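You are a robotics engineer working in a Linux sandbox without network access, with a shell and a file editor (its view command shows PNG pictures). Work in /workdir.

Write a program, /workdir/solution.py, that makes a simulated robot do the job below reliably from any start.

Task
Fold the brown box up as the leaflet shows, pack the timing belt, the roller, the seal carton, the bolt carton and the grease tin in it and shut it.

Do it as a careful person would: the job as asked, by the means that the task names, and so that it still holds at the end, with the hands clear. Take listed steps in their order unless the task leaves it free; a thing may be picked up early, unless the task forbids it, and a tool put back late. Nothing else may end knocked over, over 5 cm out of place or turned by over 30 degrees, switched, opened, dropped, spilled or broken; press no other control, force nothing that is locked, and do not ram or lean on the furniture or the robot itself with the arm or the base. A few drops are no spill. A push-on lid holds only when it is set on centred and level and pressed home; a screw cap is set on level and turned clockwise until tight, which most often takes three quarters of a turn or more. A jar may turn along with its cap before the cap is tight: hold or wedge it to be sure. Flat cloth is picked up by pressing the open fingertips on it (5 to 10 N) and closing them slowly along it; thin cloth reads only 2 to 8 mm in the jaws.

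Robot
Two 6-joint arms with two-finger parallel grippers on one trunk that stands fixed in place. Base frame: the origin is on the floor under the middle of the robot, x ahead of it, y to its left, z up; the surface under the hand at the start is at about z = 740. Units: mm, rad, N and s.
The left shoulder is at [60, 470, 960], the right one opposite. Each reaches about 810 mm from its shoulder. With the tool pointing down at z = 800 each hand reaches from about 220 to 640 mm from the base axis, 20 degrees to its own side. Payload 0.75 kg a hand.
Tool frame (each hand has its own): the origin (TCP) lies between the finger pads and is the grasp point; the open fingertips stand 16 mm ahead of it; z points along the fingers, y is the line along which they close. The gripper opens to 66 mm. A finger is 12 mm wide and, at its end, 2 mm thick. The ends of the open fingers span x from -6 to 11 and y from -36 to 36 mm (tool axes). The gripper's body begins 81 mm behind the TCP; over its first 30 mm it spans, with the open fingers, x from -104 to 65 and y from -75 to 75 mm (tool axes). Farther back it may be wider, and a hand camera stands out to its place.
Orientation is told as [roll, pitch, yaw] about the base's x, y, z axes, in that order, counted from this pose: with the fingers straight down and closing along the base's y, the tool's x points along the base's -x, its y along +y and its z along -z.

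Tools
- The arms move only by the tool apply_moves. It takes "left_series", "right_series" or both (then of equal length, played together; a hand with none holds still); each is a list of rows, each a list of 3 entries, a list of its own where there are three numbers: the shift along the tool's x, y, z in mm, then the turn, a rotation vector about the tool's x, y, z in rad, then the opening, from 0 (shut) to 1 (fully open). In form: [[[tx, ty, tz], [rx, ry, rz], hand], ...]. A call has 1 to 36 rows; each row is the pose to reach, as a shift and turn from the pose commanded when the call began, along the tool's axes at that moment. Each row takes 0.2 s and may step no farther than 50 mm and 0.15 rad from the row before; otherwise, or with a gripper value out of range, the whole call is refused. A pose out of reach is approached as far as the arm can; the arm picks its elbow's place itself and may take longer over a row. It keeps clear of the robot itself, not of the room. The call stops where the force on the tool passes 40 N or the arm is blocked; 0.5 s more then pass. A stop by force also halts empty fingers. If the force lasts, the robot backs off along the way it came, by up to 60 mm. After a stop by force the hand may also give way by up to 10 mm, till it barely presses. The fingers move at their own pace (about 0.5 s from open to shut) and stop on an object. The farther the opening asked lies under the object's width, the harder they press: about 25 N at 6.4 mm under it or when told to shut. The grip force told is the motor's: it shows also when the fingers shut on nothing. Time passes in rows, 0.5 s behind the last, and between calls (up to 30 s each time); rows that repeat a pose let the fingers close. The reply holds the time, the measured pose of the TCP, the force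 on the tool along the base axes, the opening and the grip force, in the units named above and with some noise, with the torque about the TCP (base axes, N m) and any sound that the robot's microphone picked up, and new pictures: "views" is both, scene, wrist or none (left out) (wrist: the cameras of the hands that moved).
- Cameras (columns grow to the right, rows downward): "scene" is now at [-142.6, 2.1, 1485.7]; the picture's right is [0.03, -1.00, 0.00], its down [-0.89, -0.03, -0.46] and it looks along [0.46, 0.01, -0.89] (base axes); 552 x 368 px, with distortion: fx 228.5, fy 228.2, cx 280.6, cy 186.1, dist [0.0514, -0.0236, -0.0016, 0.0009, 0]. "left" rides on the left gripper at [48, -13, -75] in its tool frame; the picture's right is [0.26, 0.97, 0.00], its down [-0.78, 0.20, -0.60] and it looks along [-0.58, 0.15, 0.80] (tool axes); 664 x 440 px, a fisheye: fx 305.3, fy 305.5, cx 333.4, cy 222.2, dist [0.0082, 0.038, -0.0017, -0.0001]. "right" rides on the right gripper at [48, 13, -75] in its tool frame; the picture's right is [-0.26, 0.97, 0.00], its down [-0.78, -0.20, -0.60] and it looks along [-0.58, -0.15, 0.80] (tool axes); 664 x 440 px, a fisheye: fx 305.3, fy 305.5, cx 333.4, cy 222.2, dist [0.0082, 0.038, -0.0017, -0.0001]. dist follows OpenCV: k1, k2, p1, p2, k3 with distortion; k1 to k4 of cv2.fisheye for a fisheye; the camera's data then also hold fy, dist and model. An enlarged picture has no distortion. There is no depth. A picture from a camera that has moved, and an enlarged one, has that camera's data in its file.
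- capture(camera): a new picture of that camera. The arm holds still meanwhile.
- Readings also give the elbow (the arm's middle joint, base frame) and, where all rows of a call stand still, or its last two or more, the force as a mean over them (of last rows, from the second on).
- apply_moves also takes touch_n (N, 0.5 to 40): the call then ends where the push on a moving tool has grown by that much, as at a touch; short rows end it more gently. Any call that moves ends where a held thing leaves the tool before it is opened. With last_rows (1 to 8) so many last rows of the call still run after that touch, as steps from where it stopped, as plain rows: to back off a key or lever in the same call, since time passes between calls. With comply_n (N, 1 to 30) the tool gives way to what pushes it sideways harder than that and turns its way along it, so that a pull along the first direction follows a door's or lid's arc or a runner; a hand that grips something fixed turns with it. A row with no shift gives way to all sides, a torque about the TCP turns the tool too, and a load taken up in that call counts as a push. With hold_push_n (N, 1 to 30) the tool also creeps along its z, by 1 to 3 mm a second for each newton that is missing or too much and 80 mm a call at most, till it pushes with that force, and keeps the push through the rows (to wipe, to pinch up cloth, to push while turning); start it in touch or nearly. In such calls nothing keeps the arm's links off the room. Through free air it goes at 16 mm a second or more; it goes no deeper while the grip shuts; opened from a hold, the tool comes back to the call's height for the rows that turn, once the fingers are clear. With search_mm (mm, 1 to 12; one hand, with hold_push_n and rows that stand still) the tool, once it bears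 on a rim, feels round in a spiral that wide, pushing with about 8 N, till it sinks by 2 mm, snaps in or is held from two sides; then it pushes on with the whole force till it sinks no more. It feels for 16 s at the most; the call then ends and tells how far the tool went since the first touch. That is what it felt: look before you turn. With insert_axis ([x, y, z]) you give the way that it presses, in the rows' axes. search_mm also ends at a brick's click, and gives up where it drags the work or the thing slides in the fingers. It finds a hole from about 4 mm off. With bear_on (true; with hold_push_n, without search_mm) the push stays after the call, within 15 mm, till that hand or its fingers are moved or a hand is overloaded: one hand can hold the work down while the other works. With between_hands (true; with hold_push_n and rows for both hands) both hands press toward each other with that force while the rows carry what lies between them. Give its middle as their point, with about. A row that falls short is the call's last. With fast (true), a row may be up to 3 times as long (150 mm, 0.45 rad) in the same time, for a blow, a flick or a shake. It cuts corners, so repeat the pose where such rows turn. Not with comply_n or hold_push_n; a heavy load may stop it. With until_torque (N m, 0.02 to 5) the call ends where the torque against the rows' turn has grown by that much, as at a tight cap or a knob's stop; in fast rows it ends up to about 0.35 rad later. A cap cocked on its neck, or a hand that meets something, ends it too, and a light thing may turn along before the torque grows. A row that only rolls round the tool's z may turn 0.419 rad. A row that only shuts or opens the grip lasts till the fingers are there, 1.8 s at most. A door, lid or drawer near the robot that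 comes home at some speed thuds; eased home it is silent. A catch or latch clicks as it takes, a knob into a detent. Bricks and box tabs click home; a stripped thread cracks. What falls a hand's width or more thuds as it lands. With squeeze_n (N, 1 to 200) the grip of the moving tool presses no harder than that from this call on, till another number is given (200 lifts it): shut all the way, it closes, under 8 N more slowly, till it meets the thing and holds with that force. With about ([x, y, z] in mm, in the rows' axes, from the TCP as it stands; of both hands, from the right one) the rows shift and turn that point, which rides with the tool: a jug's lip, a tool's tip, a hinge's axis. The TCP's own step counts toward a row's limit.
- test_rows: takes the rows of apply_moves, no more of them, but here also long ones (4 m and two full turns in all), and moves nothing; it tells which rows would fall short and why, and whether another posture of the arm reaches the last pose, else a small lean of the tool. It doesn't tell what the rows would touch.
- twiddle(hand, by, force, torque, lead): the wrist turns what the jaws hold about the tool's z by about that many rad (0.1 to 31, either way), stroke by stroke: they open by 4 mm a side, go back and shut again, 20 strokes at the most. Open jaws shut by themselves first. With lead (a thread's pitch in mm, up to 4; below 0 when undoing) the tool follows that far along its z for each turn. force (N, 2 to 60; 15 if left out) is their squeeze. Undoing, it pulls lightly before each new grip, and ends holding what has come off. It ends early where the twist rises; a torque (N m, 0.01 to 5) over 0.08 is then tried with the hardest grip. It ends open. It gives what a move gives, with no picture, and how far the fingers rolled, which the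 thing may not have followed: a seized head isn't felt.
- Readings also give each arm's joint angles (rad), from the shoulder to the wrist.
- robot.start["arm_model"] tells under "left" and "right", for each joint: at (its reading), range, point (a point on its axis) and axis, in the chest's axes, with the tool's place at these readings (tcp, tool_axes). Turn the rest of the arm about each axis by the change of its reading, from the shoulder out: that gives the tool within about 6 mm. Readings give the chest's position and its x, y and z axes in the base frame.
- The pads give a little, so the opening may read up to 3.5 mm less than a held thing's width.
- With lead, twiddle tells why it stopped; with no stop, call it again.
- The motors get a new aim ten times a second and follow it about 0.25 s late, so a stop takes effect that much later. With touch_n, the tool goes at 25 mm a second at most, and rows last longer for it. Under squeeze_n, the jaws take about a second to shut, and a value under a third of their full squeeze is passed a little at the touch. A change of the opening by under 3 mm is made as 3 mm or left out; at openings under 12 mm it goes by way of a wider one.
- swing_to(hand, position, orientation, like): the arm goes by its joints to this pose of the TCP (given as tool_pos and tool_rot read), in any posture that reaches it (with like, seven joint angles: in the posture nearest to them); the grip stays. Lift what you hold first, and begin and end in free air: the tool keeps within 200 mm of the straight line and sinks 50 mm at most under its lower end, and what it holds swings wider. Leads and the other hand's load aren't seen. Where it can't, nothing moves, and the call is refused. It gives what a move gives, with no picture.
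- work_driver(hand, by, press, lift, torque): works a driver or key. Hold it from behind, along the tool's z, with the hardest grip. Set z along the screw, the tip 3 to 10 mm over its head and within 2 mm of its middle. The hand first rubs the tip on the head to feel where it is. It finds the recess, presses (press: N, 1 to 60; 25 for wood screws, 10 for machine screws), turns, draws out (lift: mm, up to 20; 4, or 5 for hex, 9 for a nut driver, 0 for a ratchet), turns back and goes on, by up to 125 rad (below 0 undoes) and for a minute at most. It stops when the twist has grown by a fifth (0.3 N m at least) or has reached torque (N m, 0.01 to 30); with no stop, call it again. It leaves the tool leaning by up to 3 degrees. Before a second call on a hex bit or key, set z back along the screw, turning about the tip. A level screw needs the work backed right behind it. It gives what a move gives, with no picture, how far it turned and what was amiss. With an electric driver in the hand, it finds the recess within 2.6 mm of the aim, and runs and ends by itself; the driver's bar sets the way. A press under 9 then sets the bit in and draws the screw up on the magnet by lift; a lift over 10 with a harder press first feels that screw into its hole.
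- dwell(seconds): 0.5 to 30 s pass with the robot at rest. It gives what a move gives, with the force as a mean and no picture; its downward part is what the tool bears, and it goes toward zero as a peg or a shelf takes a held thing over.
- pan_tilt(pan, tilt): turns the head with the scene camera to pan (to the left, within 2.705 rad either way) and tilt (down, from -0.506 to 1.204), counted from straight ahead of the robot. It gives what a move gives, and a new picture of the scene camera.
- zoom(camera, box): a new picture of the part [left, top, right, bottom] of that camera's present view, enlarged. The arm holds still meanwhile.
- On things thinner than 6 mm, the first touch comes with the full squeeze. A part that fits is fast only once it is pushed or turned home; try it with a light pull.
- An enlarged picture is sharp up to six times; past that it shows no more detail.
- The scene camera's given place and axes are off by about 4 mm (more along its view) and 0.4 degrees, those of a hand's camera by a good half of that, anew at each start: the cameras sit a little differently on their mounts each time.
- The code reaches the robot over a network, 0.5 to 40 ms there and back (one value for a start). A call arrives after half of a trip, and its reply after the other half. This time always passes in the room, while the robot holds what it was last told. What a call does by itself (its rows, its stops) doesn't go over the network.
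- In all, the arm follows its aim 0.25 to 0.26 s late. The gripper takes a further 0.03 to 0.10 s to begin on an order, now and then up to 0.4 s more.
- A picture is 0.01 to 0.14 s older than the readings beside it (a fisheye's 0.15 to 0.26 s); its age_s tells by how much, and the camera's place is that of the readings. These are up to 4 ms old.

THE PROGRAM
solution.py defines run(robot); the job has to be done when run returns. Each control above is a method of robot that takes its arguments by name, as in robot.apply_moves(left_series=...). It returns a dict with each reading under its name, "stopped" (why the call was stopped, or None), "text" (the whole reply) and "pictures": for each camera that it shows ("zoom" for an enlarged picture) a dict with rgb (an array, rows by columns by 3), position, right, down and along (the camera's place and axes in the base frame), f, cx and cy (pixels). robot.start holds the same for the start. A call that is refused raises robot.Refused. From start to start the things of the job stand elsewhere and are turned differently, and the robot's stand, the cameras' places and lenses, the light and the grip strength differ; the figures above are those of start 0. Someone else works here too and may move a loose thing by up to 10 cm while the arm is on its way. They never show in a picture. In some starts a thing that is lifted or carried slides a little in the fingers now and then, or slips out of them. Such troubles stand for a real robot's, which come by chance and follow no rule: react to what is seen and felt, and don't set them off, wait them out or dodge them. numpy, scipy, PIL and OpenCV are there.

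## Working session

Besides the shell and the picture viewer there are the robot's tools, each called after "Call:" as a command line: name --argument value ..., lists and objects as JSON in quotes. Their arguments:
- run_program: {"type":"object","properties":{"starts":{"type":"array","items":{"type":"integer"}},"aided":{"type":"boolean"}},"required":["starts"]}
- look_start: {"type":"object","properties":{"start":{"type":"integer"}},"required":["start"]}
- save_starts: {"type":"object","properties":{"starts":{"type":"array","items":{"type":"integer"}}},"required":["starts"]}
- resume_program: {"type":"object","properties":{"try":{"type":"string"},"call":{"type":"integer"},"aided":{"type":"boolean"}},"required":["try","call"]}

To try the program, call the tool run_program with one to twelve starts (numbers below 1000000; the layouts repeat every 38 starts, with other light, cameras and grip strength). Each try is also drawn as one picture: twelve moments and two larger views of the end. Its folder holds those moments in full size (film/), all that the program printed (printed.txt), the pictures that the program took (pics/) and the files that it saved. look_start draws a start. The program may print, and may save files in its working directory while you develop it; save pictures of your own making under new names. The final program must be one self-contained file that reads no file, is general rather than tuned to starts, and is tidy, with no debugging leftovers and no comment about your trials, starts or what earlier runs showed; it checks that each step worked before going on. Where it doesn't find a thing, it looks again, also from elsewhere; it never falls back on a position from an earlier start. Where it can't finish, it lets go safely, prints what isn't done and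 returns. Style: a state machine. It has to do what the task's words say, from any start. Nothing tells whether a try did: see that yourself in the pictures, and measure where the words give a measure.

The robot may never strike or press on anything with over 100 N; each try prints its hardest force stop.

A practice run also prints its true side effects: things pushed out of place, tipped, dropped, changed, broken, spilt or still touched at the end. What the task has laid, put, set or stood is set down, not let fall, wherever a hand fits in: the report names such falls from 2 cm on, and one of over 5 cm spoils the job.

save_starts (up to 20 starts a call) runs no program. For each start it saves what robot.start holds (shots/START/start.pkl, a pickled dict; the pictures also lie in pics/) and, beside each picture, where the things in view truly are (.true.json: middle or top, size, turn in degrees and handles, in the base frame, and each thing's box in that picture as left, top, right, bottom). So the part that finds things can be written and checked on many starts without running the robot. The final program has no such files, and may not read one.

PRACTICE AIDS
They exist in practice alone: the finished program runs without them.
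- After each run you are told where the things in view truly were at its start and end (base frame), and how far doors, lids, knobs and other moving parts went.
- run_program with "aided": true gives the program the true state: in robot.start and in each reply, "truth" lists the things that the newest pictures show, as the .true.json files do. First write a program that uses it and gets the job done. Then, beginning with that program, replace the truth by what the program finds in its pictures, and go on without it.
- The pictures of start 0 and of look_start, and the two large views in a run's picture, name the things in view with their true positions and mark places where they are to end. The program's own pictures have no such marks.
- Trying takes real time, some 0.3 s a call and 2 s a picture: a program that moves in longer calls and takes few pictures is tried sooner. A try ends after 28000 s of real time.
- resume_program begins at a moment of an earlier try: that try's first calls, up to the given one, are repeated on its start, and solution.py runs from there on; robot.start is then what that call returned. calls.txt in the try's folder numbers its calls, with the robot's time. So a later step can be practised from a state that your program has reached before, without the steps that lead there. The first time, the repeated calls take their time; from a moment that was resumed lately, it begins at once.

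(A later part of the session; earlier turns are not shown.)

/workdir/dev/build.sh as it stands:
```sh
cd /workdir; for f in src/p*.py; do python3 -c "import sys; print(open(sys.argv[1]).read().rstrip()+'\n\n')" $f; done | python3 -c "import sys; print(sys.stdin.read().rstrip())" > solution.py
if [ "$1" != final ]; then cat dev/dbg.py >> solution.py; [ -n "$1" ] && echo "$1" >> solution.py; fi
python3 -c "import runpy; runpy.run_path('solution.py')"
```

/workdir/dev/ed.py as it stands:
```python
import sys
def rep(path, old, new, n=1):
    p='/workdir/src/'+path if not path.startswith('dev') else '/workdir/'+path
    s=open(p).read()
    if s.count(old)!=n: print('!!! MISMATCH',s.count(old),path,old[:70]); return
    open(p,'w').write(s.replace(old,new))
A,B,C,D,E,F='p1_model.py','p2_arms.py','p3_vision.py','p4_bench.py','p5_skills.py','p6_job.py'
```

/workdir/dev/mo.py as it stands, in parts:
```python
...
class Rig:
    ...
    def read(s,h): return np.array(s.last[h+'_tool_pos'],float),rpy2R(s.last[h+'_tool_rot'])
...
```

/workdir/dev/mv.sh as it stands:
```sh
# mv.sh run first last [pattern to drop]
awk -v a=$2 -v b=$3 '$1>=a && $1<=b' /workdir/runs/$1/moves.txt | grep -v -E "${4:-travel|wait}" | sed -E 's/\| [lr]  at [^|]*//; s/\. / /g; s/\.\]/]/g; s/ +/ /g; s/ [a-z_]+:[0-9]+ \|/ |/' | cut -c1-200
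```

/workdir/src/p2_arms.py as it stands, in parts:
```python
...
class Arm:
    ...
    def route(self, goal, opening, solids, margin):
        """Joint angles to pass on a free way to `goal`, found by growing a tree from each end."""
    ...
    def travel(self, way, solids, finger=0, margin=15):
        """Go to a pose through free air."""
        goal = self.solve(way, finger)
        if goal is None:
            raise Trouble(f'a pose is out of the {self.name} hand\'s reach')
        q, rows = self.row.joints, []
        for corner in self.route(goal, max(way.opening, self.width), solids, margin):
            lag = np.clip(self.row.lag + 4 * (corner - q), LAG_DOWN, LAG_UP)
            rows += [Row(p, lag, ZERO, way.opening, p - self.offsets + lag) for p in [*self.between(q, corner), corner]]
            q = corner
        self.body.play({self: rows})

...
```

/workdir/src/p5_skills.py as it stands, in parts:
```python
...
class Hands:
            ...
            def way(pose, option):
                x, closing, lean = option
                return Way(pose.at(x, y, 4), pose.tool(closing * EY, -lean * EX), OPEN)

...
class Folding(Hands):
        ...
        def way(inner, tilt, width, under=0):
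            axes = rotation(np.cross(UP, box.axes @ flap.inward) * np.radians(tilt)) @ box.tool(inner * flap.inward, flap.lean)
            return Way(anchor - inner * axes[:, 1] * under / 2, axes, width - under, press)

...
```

```bash
cd /workdir; sh dev/mv.sh 114_start13 484 500 | cut -c1-190; echo; sh dev/mv.sh 114_start13 540 572 | cut -c1-190; echo; sh dev/mv.sh 114_start16 434 460 | cut -c1-190
```

```text
486 approach:1117 roll_front:1383 | r* at [ 453 -261 4] err [-0.3 1.8 1.5] push [0 0 0] F [-2 -0 2] w 0.0/0 g 19 # wt=9 iw=5 fs=91 ffe=70 fbe=87 ns=90 nbe=88
487 roll_front:1384 | r* at [ 453 -249 4] err [ 0.4 -0.9 1.5] push [0 0 0] F [-3 -2 3] w 0.0/0 g 20 # wt=9 iw=5 fs=91 ffe=70 fbe=87 ns=90 nbe=88
488 roll_front:1386 | r* at [ 453 -241 30] err [-0.2 1 0.9] push [-0 3 1] F [ 3 -2 -3] w 0.0/0 g 19 # fw=8 wt=18 iw=11 fs=90 ffe=70 fbe=87 ns=90 nbe=88
489 roll_front:1386 | r* at [ 452 -222 57] err [-0.7 3.5 1 ] push [-0 4 1] F [ 0 -2 1] w 0.0/0 g 20 # fw=20 wt=27 iw=18 fs=85 ffe=71 fbe=87 ns=85 nbe=88
490 roll_front:1386 | r* at [ 452 -203 68] err [-0.5 0.2 2.1] push [-0 3 0] F [-2 -4 -1] w 19.2/20 g 0 # fw=39 wt=27 iw=17 fs=80 ffe=74 fbe=87 ns=81 nbe=88
491 roll_front:1386 | r* at [ 452 -192 64] err [-0.2 1.9 0.1] push [-0 3 -1] F [-4 -4 2] w 49.8/50 g 0 # fw=62 wt=23 iw=14 fs=78 ffe=82 fbe=87 ns=80 nbe=88
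492 roll_front:1386 | r* at [ 452 -179 59] err [-2.2 0.2 0.2] push [-0 3 -2] F [-2 -3 2] w 65.7/66 g 0 # fw=76 wt=21 iw=14 fs=78 ffe=86 fbe=87 ns=80 nbe=88
493 roll_front:1386 | r* at [ 453 -165 55] err [-0.6 1.5 3.1] push [-0 2 -2] F [-3 -4 4] w 65.9/66 g 0 # fw=89 wt=21 iw=13 fs=78 ffe=92 fbe=87 ns=80 nbe=88
494 roll_front:1386 | r* at [ 452 -156 42] err [1.2 1.5 5 ] push [-0 1 -4] F [-5 -4 10] w 65.9/66 g 0 # fw=93 wt=46 iw=19 fs=79 ffe=104 fbe=87 ns=80 nbe=88
495 roll_front:1386 | r* at [ 452 -149 33] err [ 3 -2.7 15.3] push [ 0 -2 -5] F [-15 -13 26] w 59.2/58 g 0 # fw=93 wt=42 iw=42 fs=81 ffe=104 fbe=87 ns=81 nbe=88
496 roll_front:1386 | r* at [ 452 -145 23] err [ 4.2 1.2 27.2] push [ 0 -3 -4] F [1 0 5] w 44.0/44 g 0 # fw=92 wt=47 iw=42 fs=82 ffe=104 fbe=87 ns=82 nbe=88
497 withdraw:1140 | r* at [ 456 -153 90] err [-0.5 -3.6 -1.9] push [0 0 0] F [ 2 1 -3] w 55.9/56 g 0 # fw=79 wt=27 iw=22 fs=82 ffe=88 fbe=87 ns=82 nbe=88
498 withdraw:1140 | l* at [403 58 90] err [ 0.7 -1.5 1.2] push [0 0 0] F [ 3 -2 -2] w 20.2/20 g 0 # fw=70 wt=27 iw=23 fs=82 ffe=86 fbe=87 nfe=86 nbe=88

540 approach:1117 sweep:1290 | r* at [ 321 -110 45] err [1.4 0.4 2.2] push [0 0 0] F [1 1 1] w 65.9/66 g 0 # fw=47 wt=23 iw=20 fs=92 fbe=87 ns=82 nfe=82 nbe=88
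541 sweep:1291 | r* at [ 330 -110 37] err [-1.4 0.7 1.5] push [0 0 0] F [-3 -2 0] w 65.9/66 g 0 # fw=47 wt=23 iw=20 fs=92 fbe=87 ns=84 nfe=82 nbe=88
542 sweep:1295 | r* at [ 333 -110 38] err [-1.2 0.3 1.5] push [1 0 0] F [-4 -2 1] w 65.9/66 g 0 # fw=47 wt=23 iw=20 fs=92 fbe=87 ns=88 nfe=86 nbe=88
543 sweep:1295 | r* at [ 336 -110 37] err [-1 -0.1 2 ] push [ 1 0 -0] F [-4 -4 -0] w 65.9/66 g 0 # fw=47 wt=23 iw=20 fs=92 fbe=87 ns=92 nfe=88 nbe=88
544 sweep:1295 | r* at [ 338 -110 37] err [-3.2 0.4 2.2] push [ 2 0 -0] F [-6 -4 2] w 65.9/66 g 0 # fw=47 wt=23 iw=20 fs=92 fbe=87 ns=92 nfe=88 nbe=88
545 sweep:1295 | r* at [ 340 -110 36] err [-5.2 0.6 1.9] push [ 2 0 -0] F [-8 -4 3] w 65.9/66 g 0 # fw=47 wt=23 iw=20 fs=92 fbe=87 ns=92 nfe=88 nbe=88
546 sweep:1295 | r* at [ 342 -110 36] err [-6.9 0.9 1.8] push [ 2 0 -0] F [-9 -6 5] w 65.9/66 g 0 # fw=47 wt=23 iw=20 fs=92 fbe=87 ns=92 nfe=88 nbe=88
548 sweep:1304 | r* at [ 336 -110 37] err [-0.6 0.5 0.5] push [ 1 0 -0] F [ 2 3 -3] w 65.9/66 g 0 # fw=47 wt=23 iw=20 fs=92 fbe=87 ns=92 nfe=88 nbe=88
549 sweep:1304 | r* at [ 331 -110 37] err [1 0.1 0.7] push [0 0 0] F [ 3 4 -2] w 65.9/66 g 0 # fw=47 wt=23 iw=20 fs=92 fbe=87 ns=90 nfe=87 nbe=88
550 sweep:1307 | r* at [ 319 -110 87] err [-0.7 -0.2 1.5] push [0 0 0] F [ 0 -0 -2] w 65.9/66 g 0 # fw=47 wt=23 iw=20 fs=92 fbe=87 ns=90 nfe=87 nbe=88
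555 roll_front:1384 | r* at [ 448 -196 73] err [-0.3 0.5 1.8] push [0 0 0] F [-2 -1 2] w 20.2/20 g 0 # fw=38 wt=20 iw=18 fs=89 ffe=85 fbe=87 ns=90 nbe=88
556 roll_front:1386 | r* at [ 448 -183 69] err [-2.6 3.9 1.9] push [-0 3 -1] F [-4 -3 1] w 20.4/20 g 1 # fw=47 wt=22 iw=19 fs=89 ffe=86 fbe=87 ns=89 nbe=88
557 roll_front:1386 | r* at [ 448 -178 60] err [-4.3 4.8 0.6] push [-0 2 -2] F [-3 -1 1] w 50.3/50 g 0 # fw=48 wt=22 iw=19 fs=89 ffe=86 fbe=87 ns=89 nbe=88
558 roll_front:1386 | r* at [ 451 -174 55] err [-4.9 4.8 -0.8] push [-0 2 -2] F [-3 -2 1] w 65.9/66 g 0 # fw=48 wt=22 iw=19 fs=89 ffe=86 fbe=87 ns=89 nbe=88
559 roll_front:1386 | r* at [ 453 -168 54] err [-5.9 3.1 -3.8] push [-0 2 -3] F [-1 -1 -2] w 65.9/66 g 0 # fw=48 wt=22 iw=19 fs=89 ffe=86 fbe=87 ns=89 nbe=88
560 roll_front:1386 | r* at [ 454 -158 47] err [-4.3 -1.3 -4 ] push [-0 1 -4] F [-3 -1 1] w 65.9/66 g 0 # fw=48 wt=22 iw=19 fs=89 ffe=86 fbe=87 ns=89 nbe=88
561 roll_front:1386 | r* at [ 454 -151 38] err [-1.5 -7.7 -4.6] push [ 0 -2 -5] F [-3 -2 1] w 57.0/58 g 0 # fw=48 wt=22 iw=19 fs=89 ffe=86 fbe=87 ns=89 nbe=88
562 roll_front:1386 | r* at [ 454 -147 28] err [ 2.3 -11.2 -4.7] push [ 0 -3 -4] F [-4 -3 0] w 44.0/44 g 0 # fw=48 wt=22 iw=19 fs=89 ffe=86 fbe=87 ns=89 nbe=88
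563 roll_front:1386 | r* at [ 454 -147 18] err [ 3.8 -10.6 -0.6] push [ 0 -2 -2] F [-3 -4 1] w 26.9/27 g 0 # fw=60 wt=22 iw=19 fs=88 ffe=87 fbe=87 ns=88 nbe=88
564 roll_front:1386 | r* at [ 454 -148 17] err [ 2.6 -1.1 2.6] push [-0 3 0] F [-1 -5 1] w 6.2/5 g 10 # fw=88 wt=7 iw=8 fs=87 ffe=89 fbe=87 ns=88 nbe=88
565 lock_front:1405 | r* at [ 448 -144 8] err [ 4.8 -3.8 4.9] push [0 0 0] F [ 1 -3 10] w 29.3/28 g 2 # fw=72 wt=17 iw=16 fs=87 ffe=88 fbe=87 ns=88 nbe=88
566 lock_front:1408 | r* at [ 448 -144 8] err [ 5 -5.2 7.9] push [0 0 0] F [-4 -5 14] w 5.0/0 g 25 # fw=90 wt=-7 iw=6 fs=87 ffe=90 fbe=87 ns=88 nbe=88
568 withdraw:1140 | r* at [ 453 -149 90] err [ 1.1 -3.6 -2.6] push [0 0 0] F [ 0 0 -2] w 17.1/17 g 1 # fw=72 wt=9 iw=18 fs=87 ffe=88 fbe=87 ns=88 nbe=88
569 withdraw:1140 | l* at [402 58 90] err [-0.2 -1.5 0 ] push [0 0 0] F [ 3 -2 -2] w 19.2/19 g 0 # fw=60 wt=10 iw=19 fs=87 ffe=86 fbe=87 nfe=87 nbe=88

434 approach:1117 roll_front:1383 | r* at [ 451 -261 4] err [-0.7 3.1 1.3] push [0 0 0] F [-2 -0 2] w 0.0/0 g 15 # wt=8 iw=6 fs=92 ffe=75 fbe=83 ns=90 nbe=89
435 roll_front:1384 | r* at [ 451 -249 4] err [ 0.9 -1.2 -0.1] push [0 0 0] F [-4 -2 3] w 0.0/0 g 15 # wt=8 iw=6 fs=92 ffe=75 fbe=83 ns=90 nbe=89
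436 roll_front:1386 | r* at [ 451 -242 30] err [ 1 1 -0.1] push [-0 3 1] F [ 3 -2 -4] w 0.0/0 g 15 # fw=6 wt=18 iw=14 fs=91 ffe=75 fbe=83 ns=90 nbe=89
437 roll_front:1386 | r* at [ 451 -222 57] err [0.2 2.5 1.8] push [-0 4 1] F [ 2 -3 -4] w 0.0/0 g 15 # fw=22 wt=23 iw=18 fs=87 ffe=76 fbe=83 ns=89 nbe=89
438 roll_front:1386 | r* at [ 450 -203 67] err [0.7 0.5 2.6] push [-0 3 0] F [ 1 -4 -0] w 19.5/20 g 0 # fw=40 wt=26 iw=20 fs=83 ffe=78 fbe=83 ns=88 nbe=89
439 roll_front:1386 | r* at [ 450 -192 63] err [-1.6 3.2 2 ] push [-0 3 -1] F [-2 -4 1] w 50.2/50 g 0 # fw=64 wt=22 iw=16 fs=82 ffe=84 fbe=83 ns=86 nbe=89
440 roll_front:1386 | r* at [ 451 -180 58] err [-2 2.5 0.1] push [-0 3 -2] F [-2 -4 1] w 65.8/66 g 0 # fw=79 wt=19 iw=14 fs=82 ffe=87 fbe=83 ns=86 nbe=89
441 roll_front:1386 | r* at [ 452 -167 54] err [-1.2 1.8 1.9] push [-0 2 -2] F [-3 -3 4] w 66.0/66 g 0 # fw=90 wt=19 iw=14 fs=82 ffe=92 fbe=83 ns=86 nbe=89
442 roll_front:1386 | r* at [ 451 -156 43] err [-0.6 1.7 3 ] push [-0 1 -4] F [-3 -3 8] w 66.0/66 g 0 # fw=91 wt=52 iw=21 fs=83 ffe=97 fbe=83 ns=86 nbe=89
443 roll_front:1386 | r* at [ 451 -150 33] err [-0 -1.3 1.3] push [ 0 -2 -5] F [-3 -2 7] w 57.3/58 g 1 # fw=90 wt=93 iw=20 fs=90 ffe=93 fbe=83 ns=90 nbe=89
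444 roll_front:1386 | r* at [ 451 -146 24] err [ 1.3 -0.6 4.1] push [ 0 -3 -4] F [-4 -2 9] w 44.5/44 g 1 # fw=89 wt=98 iw=37 fs=90 ffe=91 fbe=83 ns=90 nbe=89
445 roll_front:1386 | r* at [ 451 -145 23] err [1.3 4.3 5.5] push [ 0 -2 -2] F [-2 -0 6] w 27.2/27 g 1 # fw=89 wt=98 iw=45 fs=90 ffe=90 fbe=83 ns=90 nbe=89
446 roll_front:1386 | r* at [ 451 -147 28] err [0.8 2.6 0.7] push [-0 3 0] F [ 1 -2 -6] w 17.8/5 g 20 # fw=89 wt=97 iw=61 fs=90 ffe=90 fbe=83 ns=90 nbe=89
447 lock_front:1405 | r* at [ 450 -144 8] err [1 4.8 7 ] push [0 0 0] F [-1 -1 7] w 28.5/28 g 2 # fw=90 wt=97 iw=55 fs=90 ffe=90 fbe=83 ns=90 nbe=89
448 lock_front:1408 | r* at [ 450 -144 8] err [1.2 2.2 6 ] push [0 0 0] F [-6 -6 7] w 22.9/0 g 20 # fw=89 wt=97 iw=62 fs=90 ffe=90 fbe=83 ns=90 nbe=89
450 lock_front:1408 | r* at [ 450 -144 13] err [1 1.8 1.1] push [ 0 -8 0] F [ 3 10 -3] w 22.7/0 g 19 # fw=89 wt=96 iw=63 fs=90 ffe=90 fbe=83 ns=90 nbe=89
452 lock_front:1408 | r* at [ 450 -144 13] err [ 0.3 -0.3 1.3] push [ 0 -16 0] F [-5 12 -4] w 21.8/0 g 17 # fw=89 wt=92 iw=69 fs=90 ffe=90 fbe=83 ns=90 nbe=89
454 lock_front:1408 | r* at [ 450 -144 13] err [ 0.6 -4.2 1.7] push [ 0 -24 0] F [-4 17 3] w 15.3/0 g 17 # fw=89 wt=75 iw=95 fs=90 ffe=90 fbe=83 ns=90 nbe=89
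456 withdraw:1140 | r* at [ 451 -149 90] err [-1 -0.3 -2.2] push [0 0 0] F [ 0 0 -2] w 24.9/25 g 0 # fw=89 wt=71 iw=103 fs=90 ffe=90 fbe=83 ns=90 nbe=89
457 withdraw:1140 | l* at [404 54 90] err [ 1.5 0.9 -1.9] push [0 0 0] F [ 3 -2 -3] w 20.4/20 g 0 # fw=51 wt=56 iw=57 fs=90 ffe=87 fbe=83 nbe=89
```

```bash
cd /workdir; grep -A12 "== lock the front wall @call 501" runs/114_start13/printed.txt | cut -c1-170; sh dev/mv.sh 114_start13 551 555 xxx | cut -c1-190; grep -A16 "== lock the front wall @call 642" runs/114_start9/printed.txt | cut -c1-170; sh dev/mv.sh 114_start9 688 704 | cut -c1-190
```

```text
== lock the front wall @call 501 t=1031
  look47[502] s q=0.98 at [405.8 -32.    3.5] err [4.  7.4 0.7] fw=54/61 wt=22/23 iw=15/20 fs=90/82 ffe=110/84 ns=76/82
  look48[503] s q=0.99 at [405.7 -32.1   3.5] err [3.9 7.3 0.7] fw=53/61 ffe=110/84 ns=76/82
  drag[510] [399. -60.   0.]
  look49[513] s q=0.99 at [403.3 -57.1   0.9] err [4.1 4.5 0.5] ffe=110/80 ns=76/82
  look50[520] r q=0.99 at [404.4 -58.    1. ] err [4.8 4.6 0.7] fw=47/47 wt=36/23 iw=6/20 ffe=110/80 ns=76/82
  look51[523] r q=0.99 at [404.5 -57.7   1. ] err [4.9 4.9 0.8] wt=36/23 iw=7/20 fs=84/82 ffe=110/80
  look52[538] r q=0.99 at [403.  -59.2   0.3] err [4.6 4.6 0.6] wt=36/23 iw=7/20 fs=85/92 ffe=110/88 ns=85/82
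  look53[553] r q=0.99 at [403.  -59.2   0.2] err [4.4 4.8 0.3] fw=47/47 wt=39/23 iw=2/20 ffe=110/88
  roll_front[564] w=6.2 fw=88 wt=7 iw=8 fs=87 ffe=89 fbe=87 ns=88 nbe=88
Failed to lock the front wall: the inner wall did not come down.
== lock the front wall @call 572 t=1155
  look54[573] s q=0.99 at [401.3 -39.4   1.8] err [3.9 5.4 0.4] fw=51/58 wt=6/9 iw=20/19
551 travel:508 peer:1164 | r* at [ 404 -209 110] err [-2.7 -0.3 1.8] push [0 0 0] F [ 0 -0 1] w 65.9/66 g 0 # fw=47 wt=23 iw=20 fs=92 fbe=87 ns=90 nfe=87 nbe=88
553 wait:511 wrist:997 | r* at [ 404 -209 110] err [-3.4 -1.4 -0 ] push [0 0 0] F [-1 -2 1] w 65.9/66 g 0 # fw=47 wt=23 iw=20 fs=92 fbe=87 ns=90 nfe=87 nbe=88
554 travel:508 approach:1115 | r* at [ 448 -208 73] err [-0.3 0.3 1.9] push [0 0 0] F [ 0 -0 2] w 20.2/20 g 0 # fw=37 wt=20 iw=18 fs=90 ffe=86 fbe=87 ns=90 nbe=88
555 roll_front:1384 | r* at [ 448 -196 73] err [-0.3 0.5 1.8] push [0 0 0] F [-2 -1 2] w 20.2/20 g 0 # fw=38 wt=20 iw=18 fs=89 ffe=85 fbe=87 ns=90 nbe=88
== lock the front wall @call 642 t=1418
  look43[644] s q=0.98 at [400.2 -24.1   2.9] err [-6.8  6.1  0.8] fw=-1/-1 wt=17/6 iw=2/15
  look44[645] s q=0.98 at [400.2 -24.    2.9] err [-6.8  6.2  0.8] wt=17/6 iw=2/15
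  drag[652] [399. -60.   0.]
  look45[655] s q=0.98 at [403.  -56.7   1.7] err [-5.6 -0.5  0. ] wt=18/6 iw=3/15
  look46[662] r q=0.99 at [403.9 -57.7   1.7] err [-5.3 -0.5 -0.1] fw=-1/0 wt=20/6 iw=2/15
  look47[665] r q=0.99 at [403.6 -57.7   1.7] err [-5.8 -0.5 -0. ] wt=19/6 iw=2/15 fs=91/89
  look48[668] r q=0.99 at [403.7 -57.7   1.6] err [-5.7 -0.5 -0. ] wt=19/6 iw=2/15 ns=92/91
  look49[671] r q=0.99 at [403.9 -57.9   1.7] err [-5.5 -0.7  0. ] fw=-1/0 wt=19/6 iw=0/15
  roll_front[685] w=10.2 fw=91 wt=53 iw=123 fs=92 ffe=90 fbe=87 ns=91 nbe=78
  lock_front[701] w=28.4 fw=88 wt=52 iw=104 fs=92 ffe=90 fbe=87 ns=91 nfe=90 nbe=78
  look50[705] r q=0.98 at [411.4 -74.9   1.3] err [-5.8 -0.9  0. ] fw=55/52 wt=23/38 iw=85/71
Failed to lock the front wall: the tabs did not click into their slots.
== lock the front wall @call 708 t=1546
  look51[709] s q=0.98 at [411.5 -75.    1.3] err [-5.7 -1.   0. ] fw=52/52 wt=43/38 iw=68/71
  look52[710] s q=0.98 at [411.5 -75.    1.3] err [-5.7 -1.   0. ]
  drag[717] [399. -60.   0.]
689 lock_front:1412 | r* at [ 451 -145 22] err [-3.4 2.9 -2.8] push [0 0 0] F [ 3 5 -4] w 16.2/16 g 2 # fw=90 wt=47 iw=120 fs=92 ffe=90 fbe=87 ns=91 nbe=78
690 lock_front:1413 | r* at [ 451 -145 22] err [-2.6 -0 -2.3] push [0 0 0] F [ 1 2 -7] w 9.4/0 g 13 # fw=91 wt=54 iw=123 fs=92 ffe=90 fbe=87 ns=91 nbe=78
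691 lift_off:1122 lock_front:1414 | l* at [401 -12 80] err [ 0.1 0.5 -3 ] push [0 0 0] F [ 1 -0 -2] w 7.1/8 g 0 # fw=91 wt=58 iw=121 fs=92 ffe=90 fbe=87 nfe=90 nbe=78
692 descend:528 lock_front:1415 | l* at [ 341 -147 77] err [ 1.1 -0 -1.3] push [0 0 0] F [-2 4 1] w 0.0/0 g 23 # fw=91 wt=58 iw=121 fs=92 ffe=90 fbe=87 ns=91 nfe=90 nbe=78
693 descend:528 lock_front:1415 | l* at [ 341 -147 68] err [ 3 0.7 -1.4] push [0 0 0] F [1 0 1] w 0.0/0 g 24 # fw=91 wt=58 iw=121 fs=92 ffe=90 fbe=87 ns=91 nfe=90 nbe=78
694 descend:528 lock_front:1415 | l* at [ 339 -147 61] err [ 3 1.1 -1.7] push [0 0 0] F [0 0 2] w 0.0/0 g 24 # fw=91 wt=58 iw=121 fs=92 ffe=90 fbe=87 ns=91 nfe=90 nbe=78
695 lock_front:1416 | l* at [ 339 -148 52] err [ 3.9 -0.2 3 ] push [ 0 0 -4] F [-2 5 8] w 0.0/0 g 24 # fw=91 wt=59 iw=120 fs=92 ffe=90 fbe=87 ns=91 nfe=90 nbe=78
696 lock_front:1418 | l* at [ 339 -148 52] err [ 5 -0.9 1.9] push [ 0 -4 -16] F [ 1 4 18] w 0.0/0 g 23 | r* at [ 451 -145 17] err [ 1.6 -2.3 1.8] push [ 0 0 -12] F [-1 0 17] w 8.3/0 g 18 # f
697 lock_front:1418 | l* at [ 339 -148 52] err [ 5.1 -1.3 1.1] push [ 0 -6 -23] F [ 0 4 22] w 0.0/0 g 23 | r* at [ 451 -145 12] err [ 1.8 -2.4 5.7] push [ 0 0 -12] F [-2 -3 21] w 8.4/0 g 19 
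698 lock_front:1418 | l* at [ 339 -148 52] err [ 5 -1.4 0.7] push [ 0 -7 -29] F [ 1 2 28] w 0.0/0 g 24 | r* at [ 451 -145 7] err [ 2.1 -2.3 9.1] push [ 0 0 -12] F [-6 -6 26] w 8.5/0 g 19 # f
699 lock_front:1420 | l* at [ 338 -118 82] err [ 3.2 0.9 -5.6] push [0 0 0] F [ 3 -5 -2] w 0.0/0 g 24 
700 lock_front:1421 | r* at [ 451 -145 7] err [ 2 -1.6 0.1] push [0 0 0] F [1 1 3] w 14.4/16 g 2 # fw=90 wt=62 iw=111 fs=92 ffe=90 fbe=87 ns=91 nfe=90 nbe=78
701 lift_off:1122 lock_front:1422 | r* at [ 453 -146 80] err [-0.1 0.2 -2.6] push [0 0 0] F [-0 1 -2] w 28.4/30 g 3 # fw=88 wt=52 iw=104 fs=92 ffe=90 fbe=87 ns=91 nfe=90 nbe=78
```

```bash
cd /workdir; grep -l "slipped" runs/*/printed.txt | head; grep -h "held thing" runs/11*/printed.txt | sed -E 's/.*\) ([a-z_]+:[0-9]+ [a-z_]+).*/\1/; s/.* ([a-z_]+):[0-9]+ ([a-z_]+):[0-9]+$/\1 \2/' | sort | uniq -c; grep -n "def is_green" -A6 src/p3_vision.py; cat dev/reg.py | head -30
```

```text
runs/079_start13/printed.txt
runs/081_start13/printed.txt
runs/090_start0/printed.txt
runs/100_start19/printed.txt
runs/104_start12/printed.txt
runs/114_start13/printed.txt
runs/114_start14/printed.txt
runs/114_start7/printed.txt
      1 carry put_aside
      2 pinch raise_flap
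      4 raise_flap side
      4 raise_flap wing
      2 set_down carry
33:def is_green(light, warm, red):
34-    return (light > 0.3) & (red < -0.13) & (red < warm - 0.02)
35-
36-
37-def is_red(light, warm, red):
38-    return (light > 0.3) & (red > 0.5) & (red > 0.75 * warm)
39-
# old (/tmp/p3_old.py) against new item finding on a run's pictures
exec(open('/workdir/dev/h.py').read())
from multiprocessing import Pool
OLD = dict(globals()); exec(open('/tmp/p3_old.py').read(), OLD)
NAMES = sys.argv[2].split(',')
def one(run):
    sts = sorted(glob.glob(f'{run}/st_*.pkl'), key=lambda f: float(f.split('st_')[1].split('_')[0]))
    if len(sts) < 3: return []
    job = job_of(sts[2]); out = []
    sheet = np.r_[job.bench.leaflet, TABLE] + [(x, y, z) for x, z in ((0, 0), (135, 280)) for y in (-205, 205)]
    fs = sorted(glob.glob(f'{run}/pics/*.png'), key=lambda f: int(f.split('/')[-1].split('_')[0]))
    for f in fs[4:]:
        try:
            if 'zoom' in f:
                d = json.load(open(f[:-3] + 'json')); d['rgb'] = np.array(Image.open(f).convert('RGB')); v = View(d, job.bench.errors['scene'], job.body.arms); lo, hi = WORK_LOW, WORK_HIGH
                if d['f'] < 800 and int(f.split('/')[-1].split('_')[0]) > 12: continue
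            elif 'scene' in f: continue
            else:
                v = wview(f); c = v.flatten(v.place + v.axes @ (0, -0.5, 1) * 100); lo, hi = c - 110, c + 110
        except Trouble: continue
        for n in NAMES:
            a, b = OLD['find_item'](v, n, lo, hi, sheet), find_item(v, n, lo, hi, sheet)
            if a or b: out.append((f[14:], n, a and a.foot[:2], b and b.foot[:2]))
    return out
if __name__ == '__main__':
    res = sum(Pool(8).map(one, sorted(glob.glob('/workdir/runs/' + sys.argv[1]))), [])
    both = [r for r in res if r[2] is not None and r[3] is not None]
    print(len(both), 'both; shift', np.percentile([np.linalg.norm(r[2] - r[3]) for r in both], (50, 90, 99, 100)))
    for r in res:
        if r[2] is None or r[3] is None or np.linalg.norm(r[2] - r[3]) > 3: print(*r)
```

```bash
cd /workdir; for r in 114_start13 114_start14 114_start7 104_start12; do echo "### $r"; grep -B4 -A8 "slipped" runs/$r/printed.txt | cut -c1-210; done; sed -n 1,150p src/p3_vision.py
```

```text
### 114_start13
  spot s grease tin [612.  281.2 740. ] [-0.   7.2 44. ]
  plan[945] ('grease tin', np.float64(0.83), 'left', (210, 30), array([438.4,  18. , 743. ]))
  spot l grease tin [612.9 281.7 740. ] [ 0.9  7.7 44. ]
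   NOTE[954] stopped in row 22 (left hand): the held thing left the tool travel:508 set_down:1660 carry:1676
Failed to pack the grease tin: a part slipped out of the fingers.
== pack the grease tin @call 958 t=1882
  look92[959] s q=0.99 at [376.5 -20.4   0.4] err [3.7 5.  0.5]
  spot s grease tin MISSING ([544.0, 183.0, 752.0], 0)
  spot s grease tin [545.4 188.6 740. ] [  1.4   5.6 -15. ]
  plan[961] ('grease tin', np.float64(0.83), 'left', (180, 30), array([438.3,  17.9, 743. ]))
  spot l grease tin [546.1 189.3 740. ] [  2.1   6.3 -15. ]
  look93[980] s q=0.99 at [376.7 -20.4   0.4] err [3.9 5.  0.5]
  spot s grease tin [436.7  16.7 743. ] [  2.7   4.7 -14. ]
### 114_start14
  spot s seal carton [353.3 324.9 740. ] [ 4.3 -4.1 -1. ]
  plan[59] ('seal carton', np.float64(0.99), 'left', (90, 0), array([380., 390., 740.]))
  spot l seal carton [353.7 324.4 740. ] [ 4.7 -4.6 -0.4]
   NOTE[68] stopped in row 8 (left hand): the held thing left the tool travel:508 set_down:1660 carry:1676
Failed to raise the far side: a part slipped out of the fingers.
== raise the far side @call 72 t=121
  look3[73] s q=0.99 at [ 393.5 -120.2   -2.3] err [-2.1 -4.6 -0.9]
  spot s seal carton [367.4 355.9 740. ] [ 4.4 -4.1 -0.7]
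  plan[74] ('seal carton', np.float64(0.99), 'left', (90, 0), array([380., 410., 740.]))
  spot l seal carton [368.2 355.1 740. ] [ 5.2 -4.9  0.4]
  look4[90] s q=1.00 at [ 393.5 -120.2   -2.3] err [-2.1 -4.6 -0.9]
  drag[97] [385. -60.   0.]
  look5[100] s q=1.00 at [393.9 -69.7  -0.2] err [-1.3 -4.5 -0.8]
### 114_start7
  spot s seal carton [490.3 334.4 740. ] [-6.7  3.4  1.4]
  plan[89] ('seal carton', np.float64(0.98), 'left', (90, 0), array([440., 410., 740.]))
  spot l seal carton [490.  335.6 740. ] [-7.   4.6  0.9]
   NOTE[97] stopped in row 2 (left hand): the held thing left the tool shift:496 carry:1675 put_aside:1728
Failed to raise the far side: a part slipped out of the fingers.
== raise the far side @call 101 t=168
  look5[102] s q=1.00 at [345.7 -78.   11.3] err [-2.9  3.   0.4]
  spot s grease tin [372.9 336.2 740. ] [-6.1  2.2 19. ]
  plan[103] ('grease tin', np.float64(0.99), 'left', (90, 0), array([400., 390., 740.]))
  spot l grease tin [371.6 336.5 740. ] [-7.4  2.5 19. ]
  look6[119] s q=1.00 at [345.7 -78.1  11.3] err [-2.9  2.9  0.4]
  spot s seal carton [489.7 330.4 740. ] [-5.3  3.4  2. ]
  plan[120] ('seal carton', np.float64(0.93), 'left', (90, 0), array([500., 390., 740.]))
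### 104_start12
  spot s seal carton [326.2 459.1 740. ] [3.2 1.1 0.3]
  plan[708] ('seal carton', 0.95, 'left', (90, 10), array([381.3,  20.4, 743. ]))
  spot l seal carton [326.9 459.8 740. ] [ 3.9  1.8 -0.3]
   NOTE[717] stopped in row 6 (left hand): the held thing left the tool travel:508 set_down:1662 carry:1678
Failed to pack the seal carton: a part slipped out of the fingers.
== pack the seal carton @call 721 t=1324
  look64[722] s q=0.99 at [377.3 -17.6   0. ] err [4.5 1.6 0. ]
  spot s seal carton MISSING ([356.0, 428.0, 751.0], 0)
  spot s seal carton [360.4 430.2 740. ] [4.4 2.2 0.7]
  plan[724] ('seal carton', 0.95, 'left', (90, 10), array([381.3,  20.4, 743. ]))
  spot l seal carton [360.6 429.9 740. ] [4.6 1.9 0.1]
  look65[742] s q=0.99 at [377.3 -17.6  -0. ] err [ 4.5  1.6 -0. ]
  spot s seal carton [381.3  21.4 743. ] [4.3 1.4 0.6]
# ------------------------------------------------------------------------------------------- pictures

# Where the open fingers stand in the right hand's picture, in rad from its middle; the left one is mirrored.
OWN_FINGERS = ([(-0.35, -0.22), (-0.25, -0.11), (-0.36, 0.8), (-1.2, 0.8), (-1.2, 0.09), (-0.79, 0.08)],
               [(0.26, -0.38), (1.2, -0.35), (1.2, 0.8), (0.73, 0.8), (0.26, -0.22)])

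Edges = namedtuple('Edges', 'panels flat normals pixels')


def tints(colours):
    """Lightness, and red over blue and red over green as shares of it. The table reads 1, 0, 0."""
    red, green, blue = np.moveaxis(colours, -1, 0)
    light = (red + green + blue) / 3 + 0.01
    return light, (red - blue) / light, (red - green) / light


def is_card(light, warm, red):
    return (light > 0.4) & (warm > 0.22) & (warm < 0.95) & (red > 0.15 * warm) & (red < 0.7 * warm)


def is_table(light, warm, red):
    return (light > 0.55) & (light < 1.5) & (abs(warm) < 0.13) & (abs(red) < 0.1)


def is_paper(light, warm, red):
    return (light > 1.35) & (abs(warm) < 0.25) & (abs(red) < 0.12)


def is_black(light, warm, red):
    return (light < 0.5) & (abs(warm) * light < 0.08)


def is_green(light, warm, red):
    return (light > 0.3) & (red < -0.13) & (red < warm - 0.02)


def is_red(light, warm, red):
    return (light > 0.3) & (red > 0.5) & (red > 0.75 * warm)


def is_yellow(light, warm, red):
    return (light > 0.5) & (warm - 2 * red > 0.27) & (warm > 0.33) & (red > -0.15)


# The part of an item that is told by its colour: how far inside its outline, from which height up, the band round it.
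Mark = namedtuple('Mark', 'test inset bottom label', defaults=(None,))
MARKS = {
    'timing belt': Mark(is_black, 0, 0, is_paper),
    'roller': Mark(is_green, 7.5, 26),
    'seal carton': Mark(is_red, 0, 0),
    'bolt carton': Mark(is_yellow, 0, 0),
    'grease tin': Mark(is_green, 0, 16),
}


class View:
    """A picture with its camera, in colours relative to the table's. `arm` is the one that carries the camera."""

    def __init__(self, picture, errors, arms, arm=None):
        self.arm, self.name = arm, arm.name if arm else 'scene'
        self.focal = np.array([picture['f'], picture.get('fy', picture['f'])])
        self.centre, self.lens = np.array([picture['cx'], picture['cy']]), picture.get('dist', np.zeros(5))
        u, _, v = np.linalg.svd(np.column_stack([picture['right'], picture['down'], picture['along']]))
        self.given = np.array(picture['position'], float), u @ v
        if arm:
            self.joints = arm.joints() - arm.offsets
            place, axes = arm.forward(self.joints)[:2]
            self.given = (self.given[0] - place) @ axes, axes.T @ self.given[1]
        self.correct(errors)
        self.free = self.unhidden(picture['rgb'].shape[:2], [other for other in arms if other is not arm])
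        self.colours = cv2.GaussianBlur(picture['rgb'].astype(np.float32), (0, 0), 0.6)
        self.colours /= self.table_colour()

    def correct(self, errors):
        """Place the camera. The errors are its shift and turn, and for a hand's camera the joints' zero errors."""
        self.place, self.axes = self.given[0] + errors[:3], rotation(errors[3:6]) @ self.given[1]
        if self.arm:
            place, axes = self.arm.forward(self.joints + errors[6:])[:2]
            self.place, self.axes = place + axes @ self.place, axes @ self.axes

    def pixels(self, points):
        seen, k = (points - self.place) @ self.axes, self.lens
        if self.arm:
            radius = np.hypot(seen[..., :1], seen[..., 1:2]) + 1e-9
            angle = np.arctan2(radius, seen[..., 2:])
            flat = seen[..., :2] / radius * angle * np.polyval([*k[::-1], 1], angle ** 2)
        else:
            flat = seen[..., :2] / np.maximum(seen[..., 2:], 1)
            flat = flat * np.polyval([k[4], k[1], k[0], 1], np.minimum((flat ** 2).sum(-1, keepdims=True), 3))
        return flat * self.focal + self.centre

    def flatten(self, points):
        """Where the rays through these points meet the table."""
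        rays = points - self.place
        return self.place[:2] + rays[..., :2] * (TABLE - self.place[2]) / np.minimum(rays[..., 2:], -10)

    def unhidden(self, shape, arms):
        free = np.ones(shape, np.float32)
        if self.arm:
            free[:] = 0
            cv2.circle(free, tuple(self.centre.astype(int).tolist()), int(1.05 * self.focal[0]), 1, -1)
            for finger in OWN_FINGERS:
                cv2.fillPoly(free, [np.int32(finger * self.focal * (self.arm.sign, 1) + self.centre)], 0)
        ring = heading(np.arange(0, 360, 36)).T
        for *centre, radius in np.vstack([arm.spheres() for arm in arms]):
            ray = unit(centre - self.place)
            if ray @ self.axes[:, 2] > 0.3:
                across = unit(np.cross(ray, self.axes[:, 0]))
                limb = centre + (radius + 5) * ring @ [across, np.cross(ray, across)]
                cv2.fillConvexPoly(free, np.int32(self.pixels(limb)), 0)
        return free

    def hide(self, corners):
        pixels = self.pixels(corners)
        if np.abs(pixels).max() < 2000:
            cv2.fillConvexPoly(self.free, cv2.convexHull(np.int32(pixels)), 0)

    def sample(self, pixels):
        """The colours at these pixels, and whether nothing of the robot covers them."""
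        colours, free = (cv2.remap(layer, pixels.astype(np.float32), None, cv2.INTER_LINEAR)
                         for layer in (self.colours, self.free))
        return colours, free > 0.99

    def shows(self, ground):
        """Whether points on the table are in front of the robot's platform and not seen too flatly."""
        edge = self.flatten(np.array([PLATFORM_EDGE + 8, 0, PLATFORM_TOP]))[0]
        reach = np.linalg.norm(ground[..., :2] - self.place[:2], axis=-1)
        return (ground[..., 0] > edge) & (reach < 2.2 * (self.place[2] - TABLE))

    def table_colour(self):
        ground = grid((230, -480), (800, 560), 6)
        colours, free = self.sample(self.pixels(ground))
        colours = colours[free & self.shows(ground) & (colours.sum(-1) > 150)]
        if len(colours) < 50:
            raise Trouble(f'the {self.name} camera sees too little of the table')
        warm = tints(colours)[1]
        return np.percentile(colours[warm < np.percentile(warm, 10) + 0.07], 45, axis=0)

    # ---- the box's outline

    def rim(self, box):
        """Points on the box's silhouette: their panels, their flat coordinates, their shadows, the way out."""
        rows, polygons = [], []
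        for index, (panel, corners) in enumerate(zip(PANELS.values(), box.corners())):
            ring = hull(self.flatten(corners))
            polygons.append(self.flatten(corners[ring]))
            for a, b, out in zip(ring, np.roll(ring, -1), outward(polygons[-1])):
                length = np.linalg.norm(corners[b] - corners[a])
                share = np.arange(3, length - 2.5, 4)[:, None] / length
                rows.append(np.hstack([share * 0 + index, panel.corners[a] + share * (panel.corners[b] - panel.corners[a]),
```

```bash
cd /workdir; cp src/p3_vision.py /tmp/p3_old.py; cat > /tmp/e.py <<'EOF'
exec(open('/workdir/dev/ed.py').read())
rep(C, "(red < -0.13) & (red < warm - 0.02)", "(red < -0.10) & (red < warm - 0.02)")
rep(B, "self.route(goal, max(way.opening, self.width), solids, margin)", "self.route(goal, self.width if len(self.load) else way.opening, solids, margin)")
EOF
python3 /tmp/e.py; sh dev/build.sh "MAX_FAIL=9"; timeout 550 python3 dev/reg.py '114_*' 'roller,grease tin' 2>&1 | tail -30 | cut -c1-150; sed -n '/^def find_item/,$p' src/p3_vision.py
```

```text
222 both; shift [0.2 0.6 0.9 1.1]
def find_item(view, name, low, high, screen):
    """The item of this name within a part of the table, or None. Pictures on the `screen` don't count."""
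    kind, mark, shadow, found = KINDS[name], MARKS[name], view.flatten(screen), []
    wide = item_patch(view, np.subtract(low, 60), np.add(high, 60), 2, mark)
    area = (kind.size[0] - 2 * mark.inset) * (kind.size[1] - 2 * mark.inset)
    for blob in wide.blobs(0.4 * area):
        middle = wide.ground[blob].mean(0)
        if blob.sum() * 4 > 4 * area or outside(shadow[hull(shadow)], middle[:2]) < 0:
            continue
        foot = middle + (view.place - middle) * (mark.bottom + kind.size[2]) / 2 / (view.place[2] - TABLE)
        patch = item_patch(view, middle[:2] - 0.9 * kind.size[0] - 10, middle[:2] + 0.9 * kind.size[0] + 10, 1, mark)
        shape = max(patch.blobs(0), key=np.sum, default=None)
        if shape is None or (shape & patch.marked).sum() < 0.55 * (shape & patch.known).sum():
            continue
        patch.marked, patch.known = shape, patch.known | shape
        patch.votes = patch.vote()

        def placed(x):
            return Item(name, (x[0], x[1], TABLE), x[2])

        def score(x):
            return patch.score([placed(x).corners(mark.inset, mark.bottom)])

        turning = kind.shape != 'round'
        start = max((np.r_[foot[:2], turn] for turn in np.radians(np.arange(0, 180 if turning else 1, 6))), key=score)
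        item = placed(climb(score, start, (2, 2, 0.04 * turning)))
        common, in_view = patch.agreement([item.corners(mark.inset, mark.bottom)])
        top = grid(item.foot - 15, item.foot + 15, 2) + kind.size[2] * UP
        labelled = not mark.label or mark.label(*tints(view.sample(view.pixels(top))[0])).mean() > 0.3
        if common > 0.72 and in_view > 0.6 and labelled and np.all((item.foot[:2] > low) & (item.foot[:2] < high)):
            found.append((common, item))
    return max(found, key=lambda entry: entry[0])[1] if found else None


def find_leaflet(view):
    """The leaflet's foot line: its x and the y of its middle."""
    patch = Patch(view, (400, -450), (800, 450), 2, is_paper)
    patch.marked = cv2.morphologyEx(np.uint8(patch.marked), cv2.MORPH_OPEN, np.ones((3, 3))) > 0
    blob = max(patch.blobs(20000), key=np.sum, default=None)
    if blob is None:
        raise Trouble('the leaflet is not in view')
    points = patch.ground[blob]
    foot = np.percentile(points[:, 0], 1) - 2
    ends = points[abs(points[:, 0] - foot - 20) < 4, 1]
    return np.array([foot, (ends.min() + ends.max()) / 2])
```

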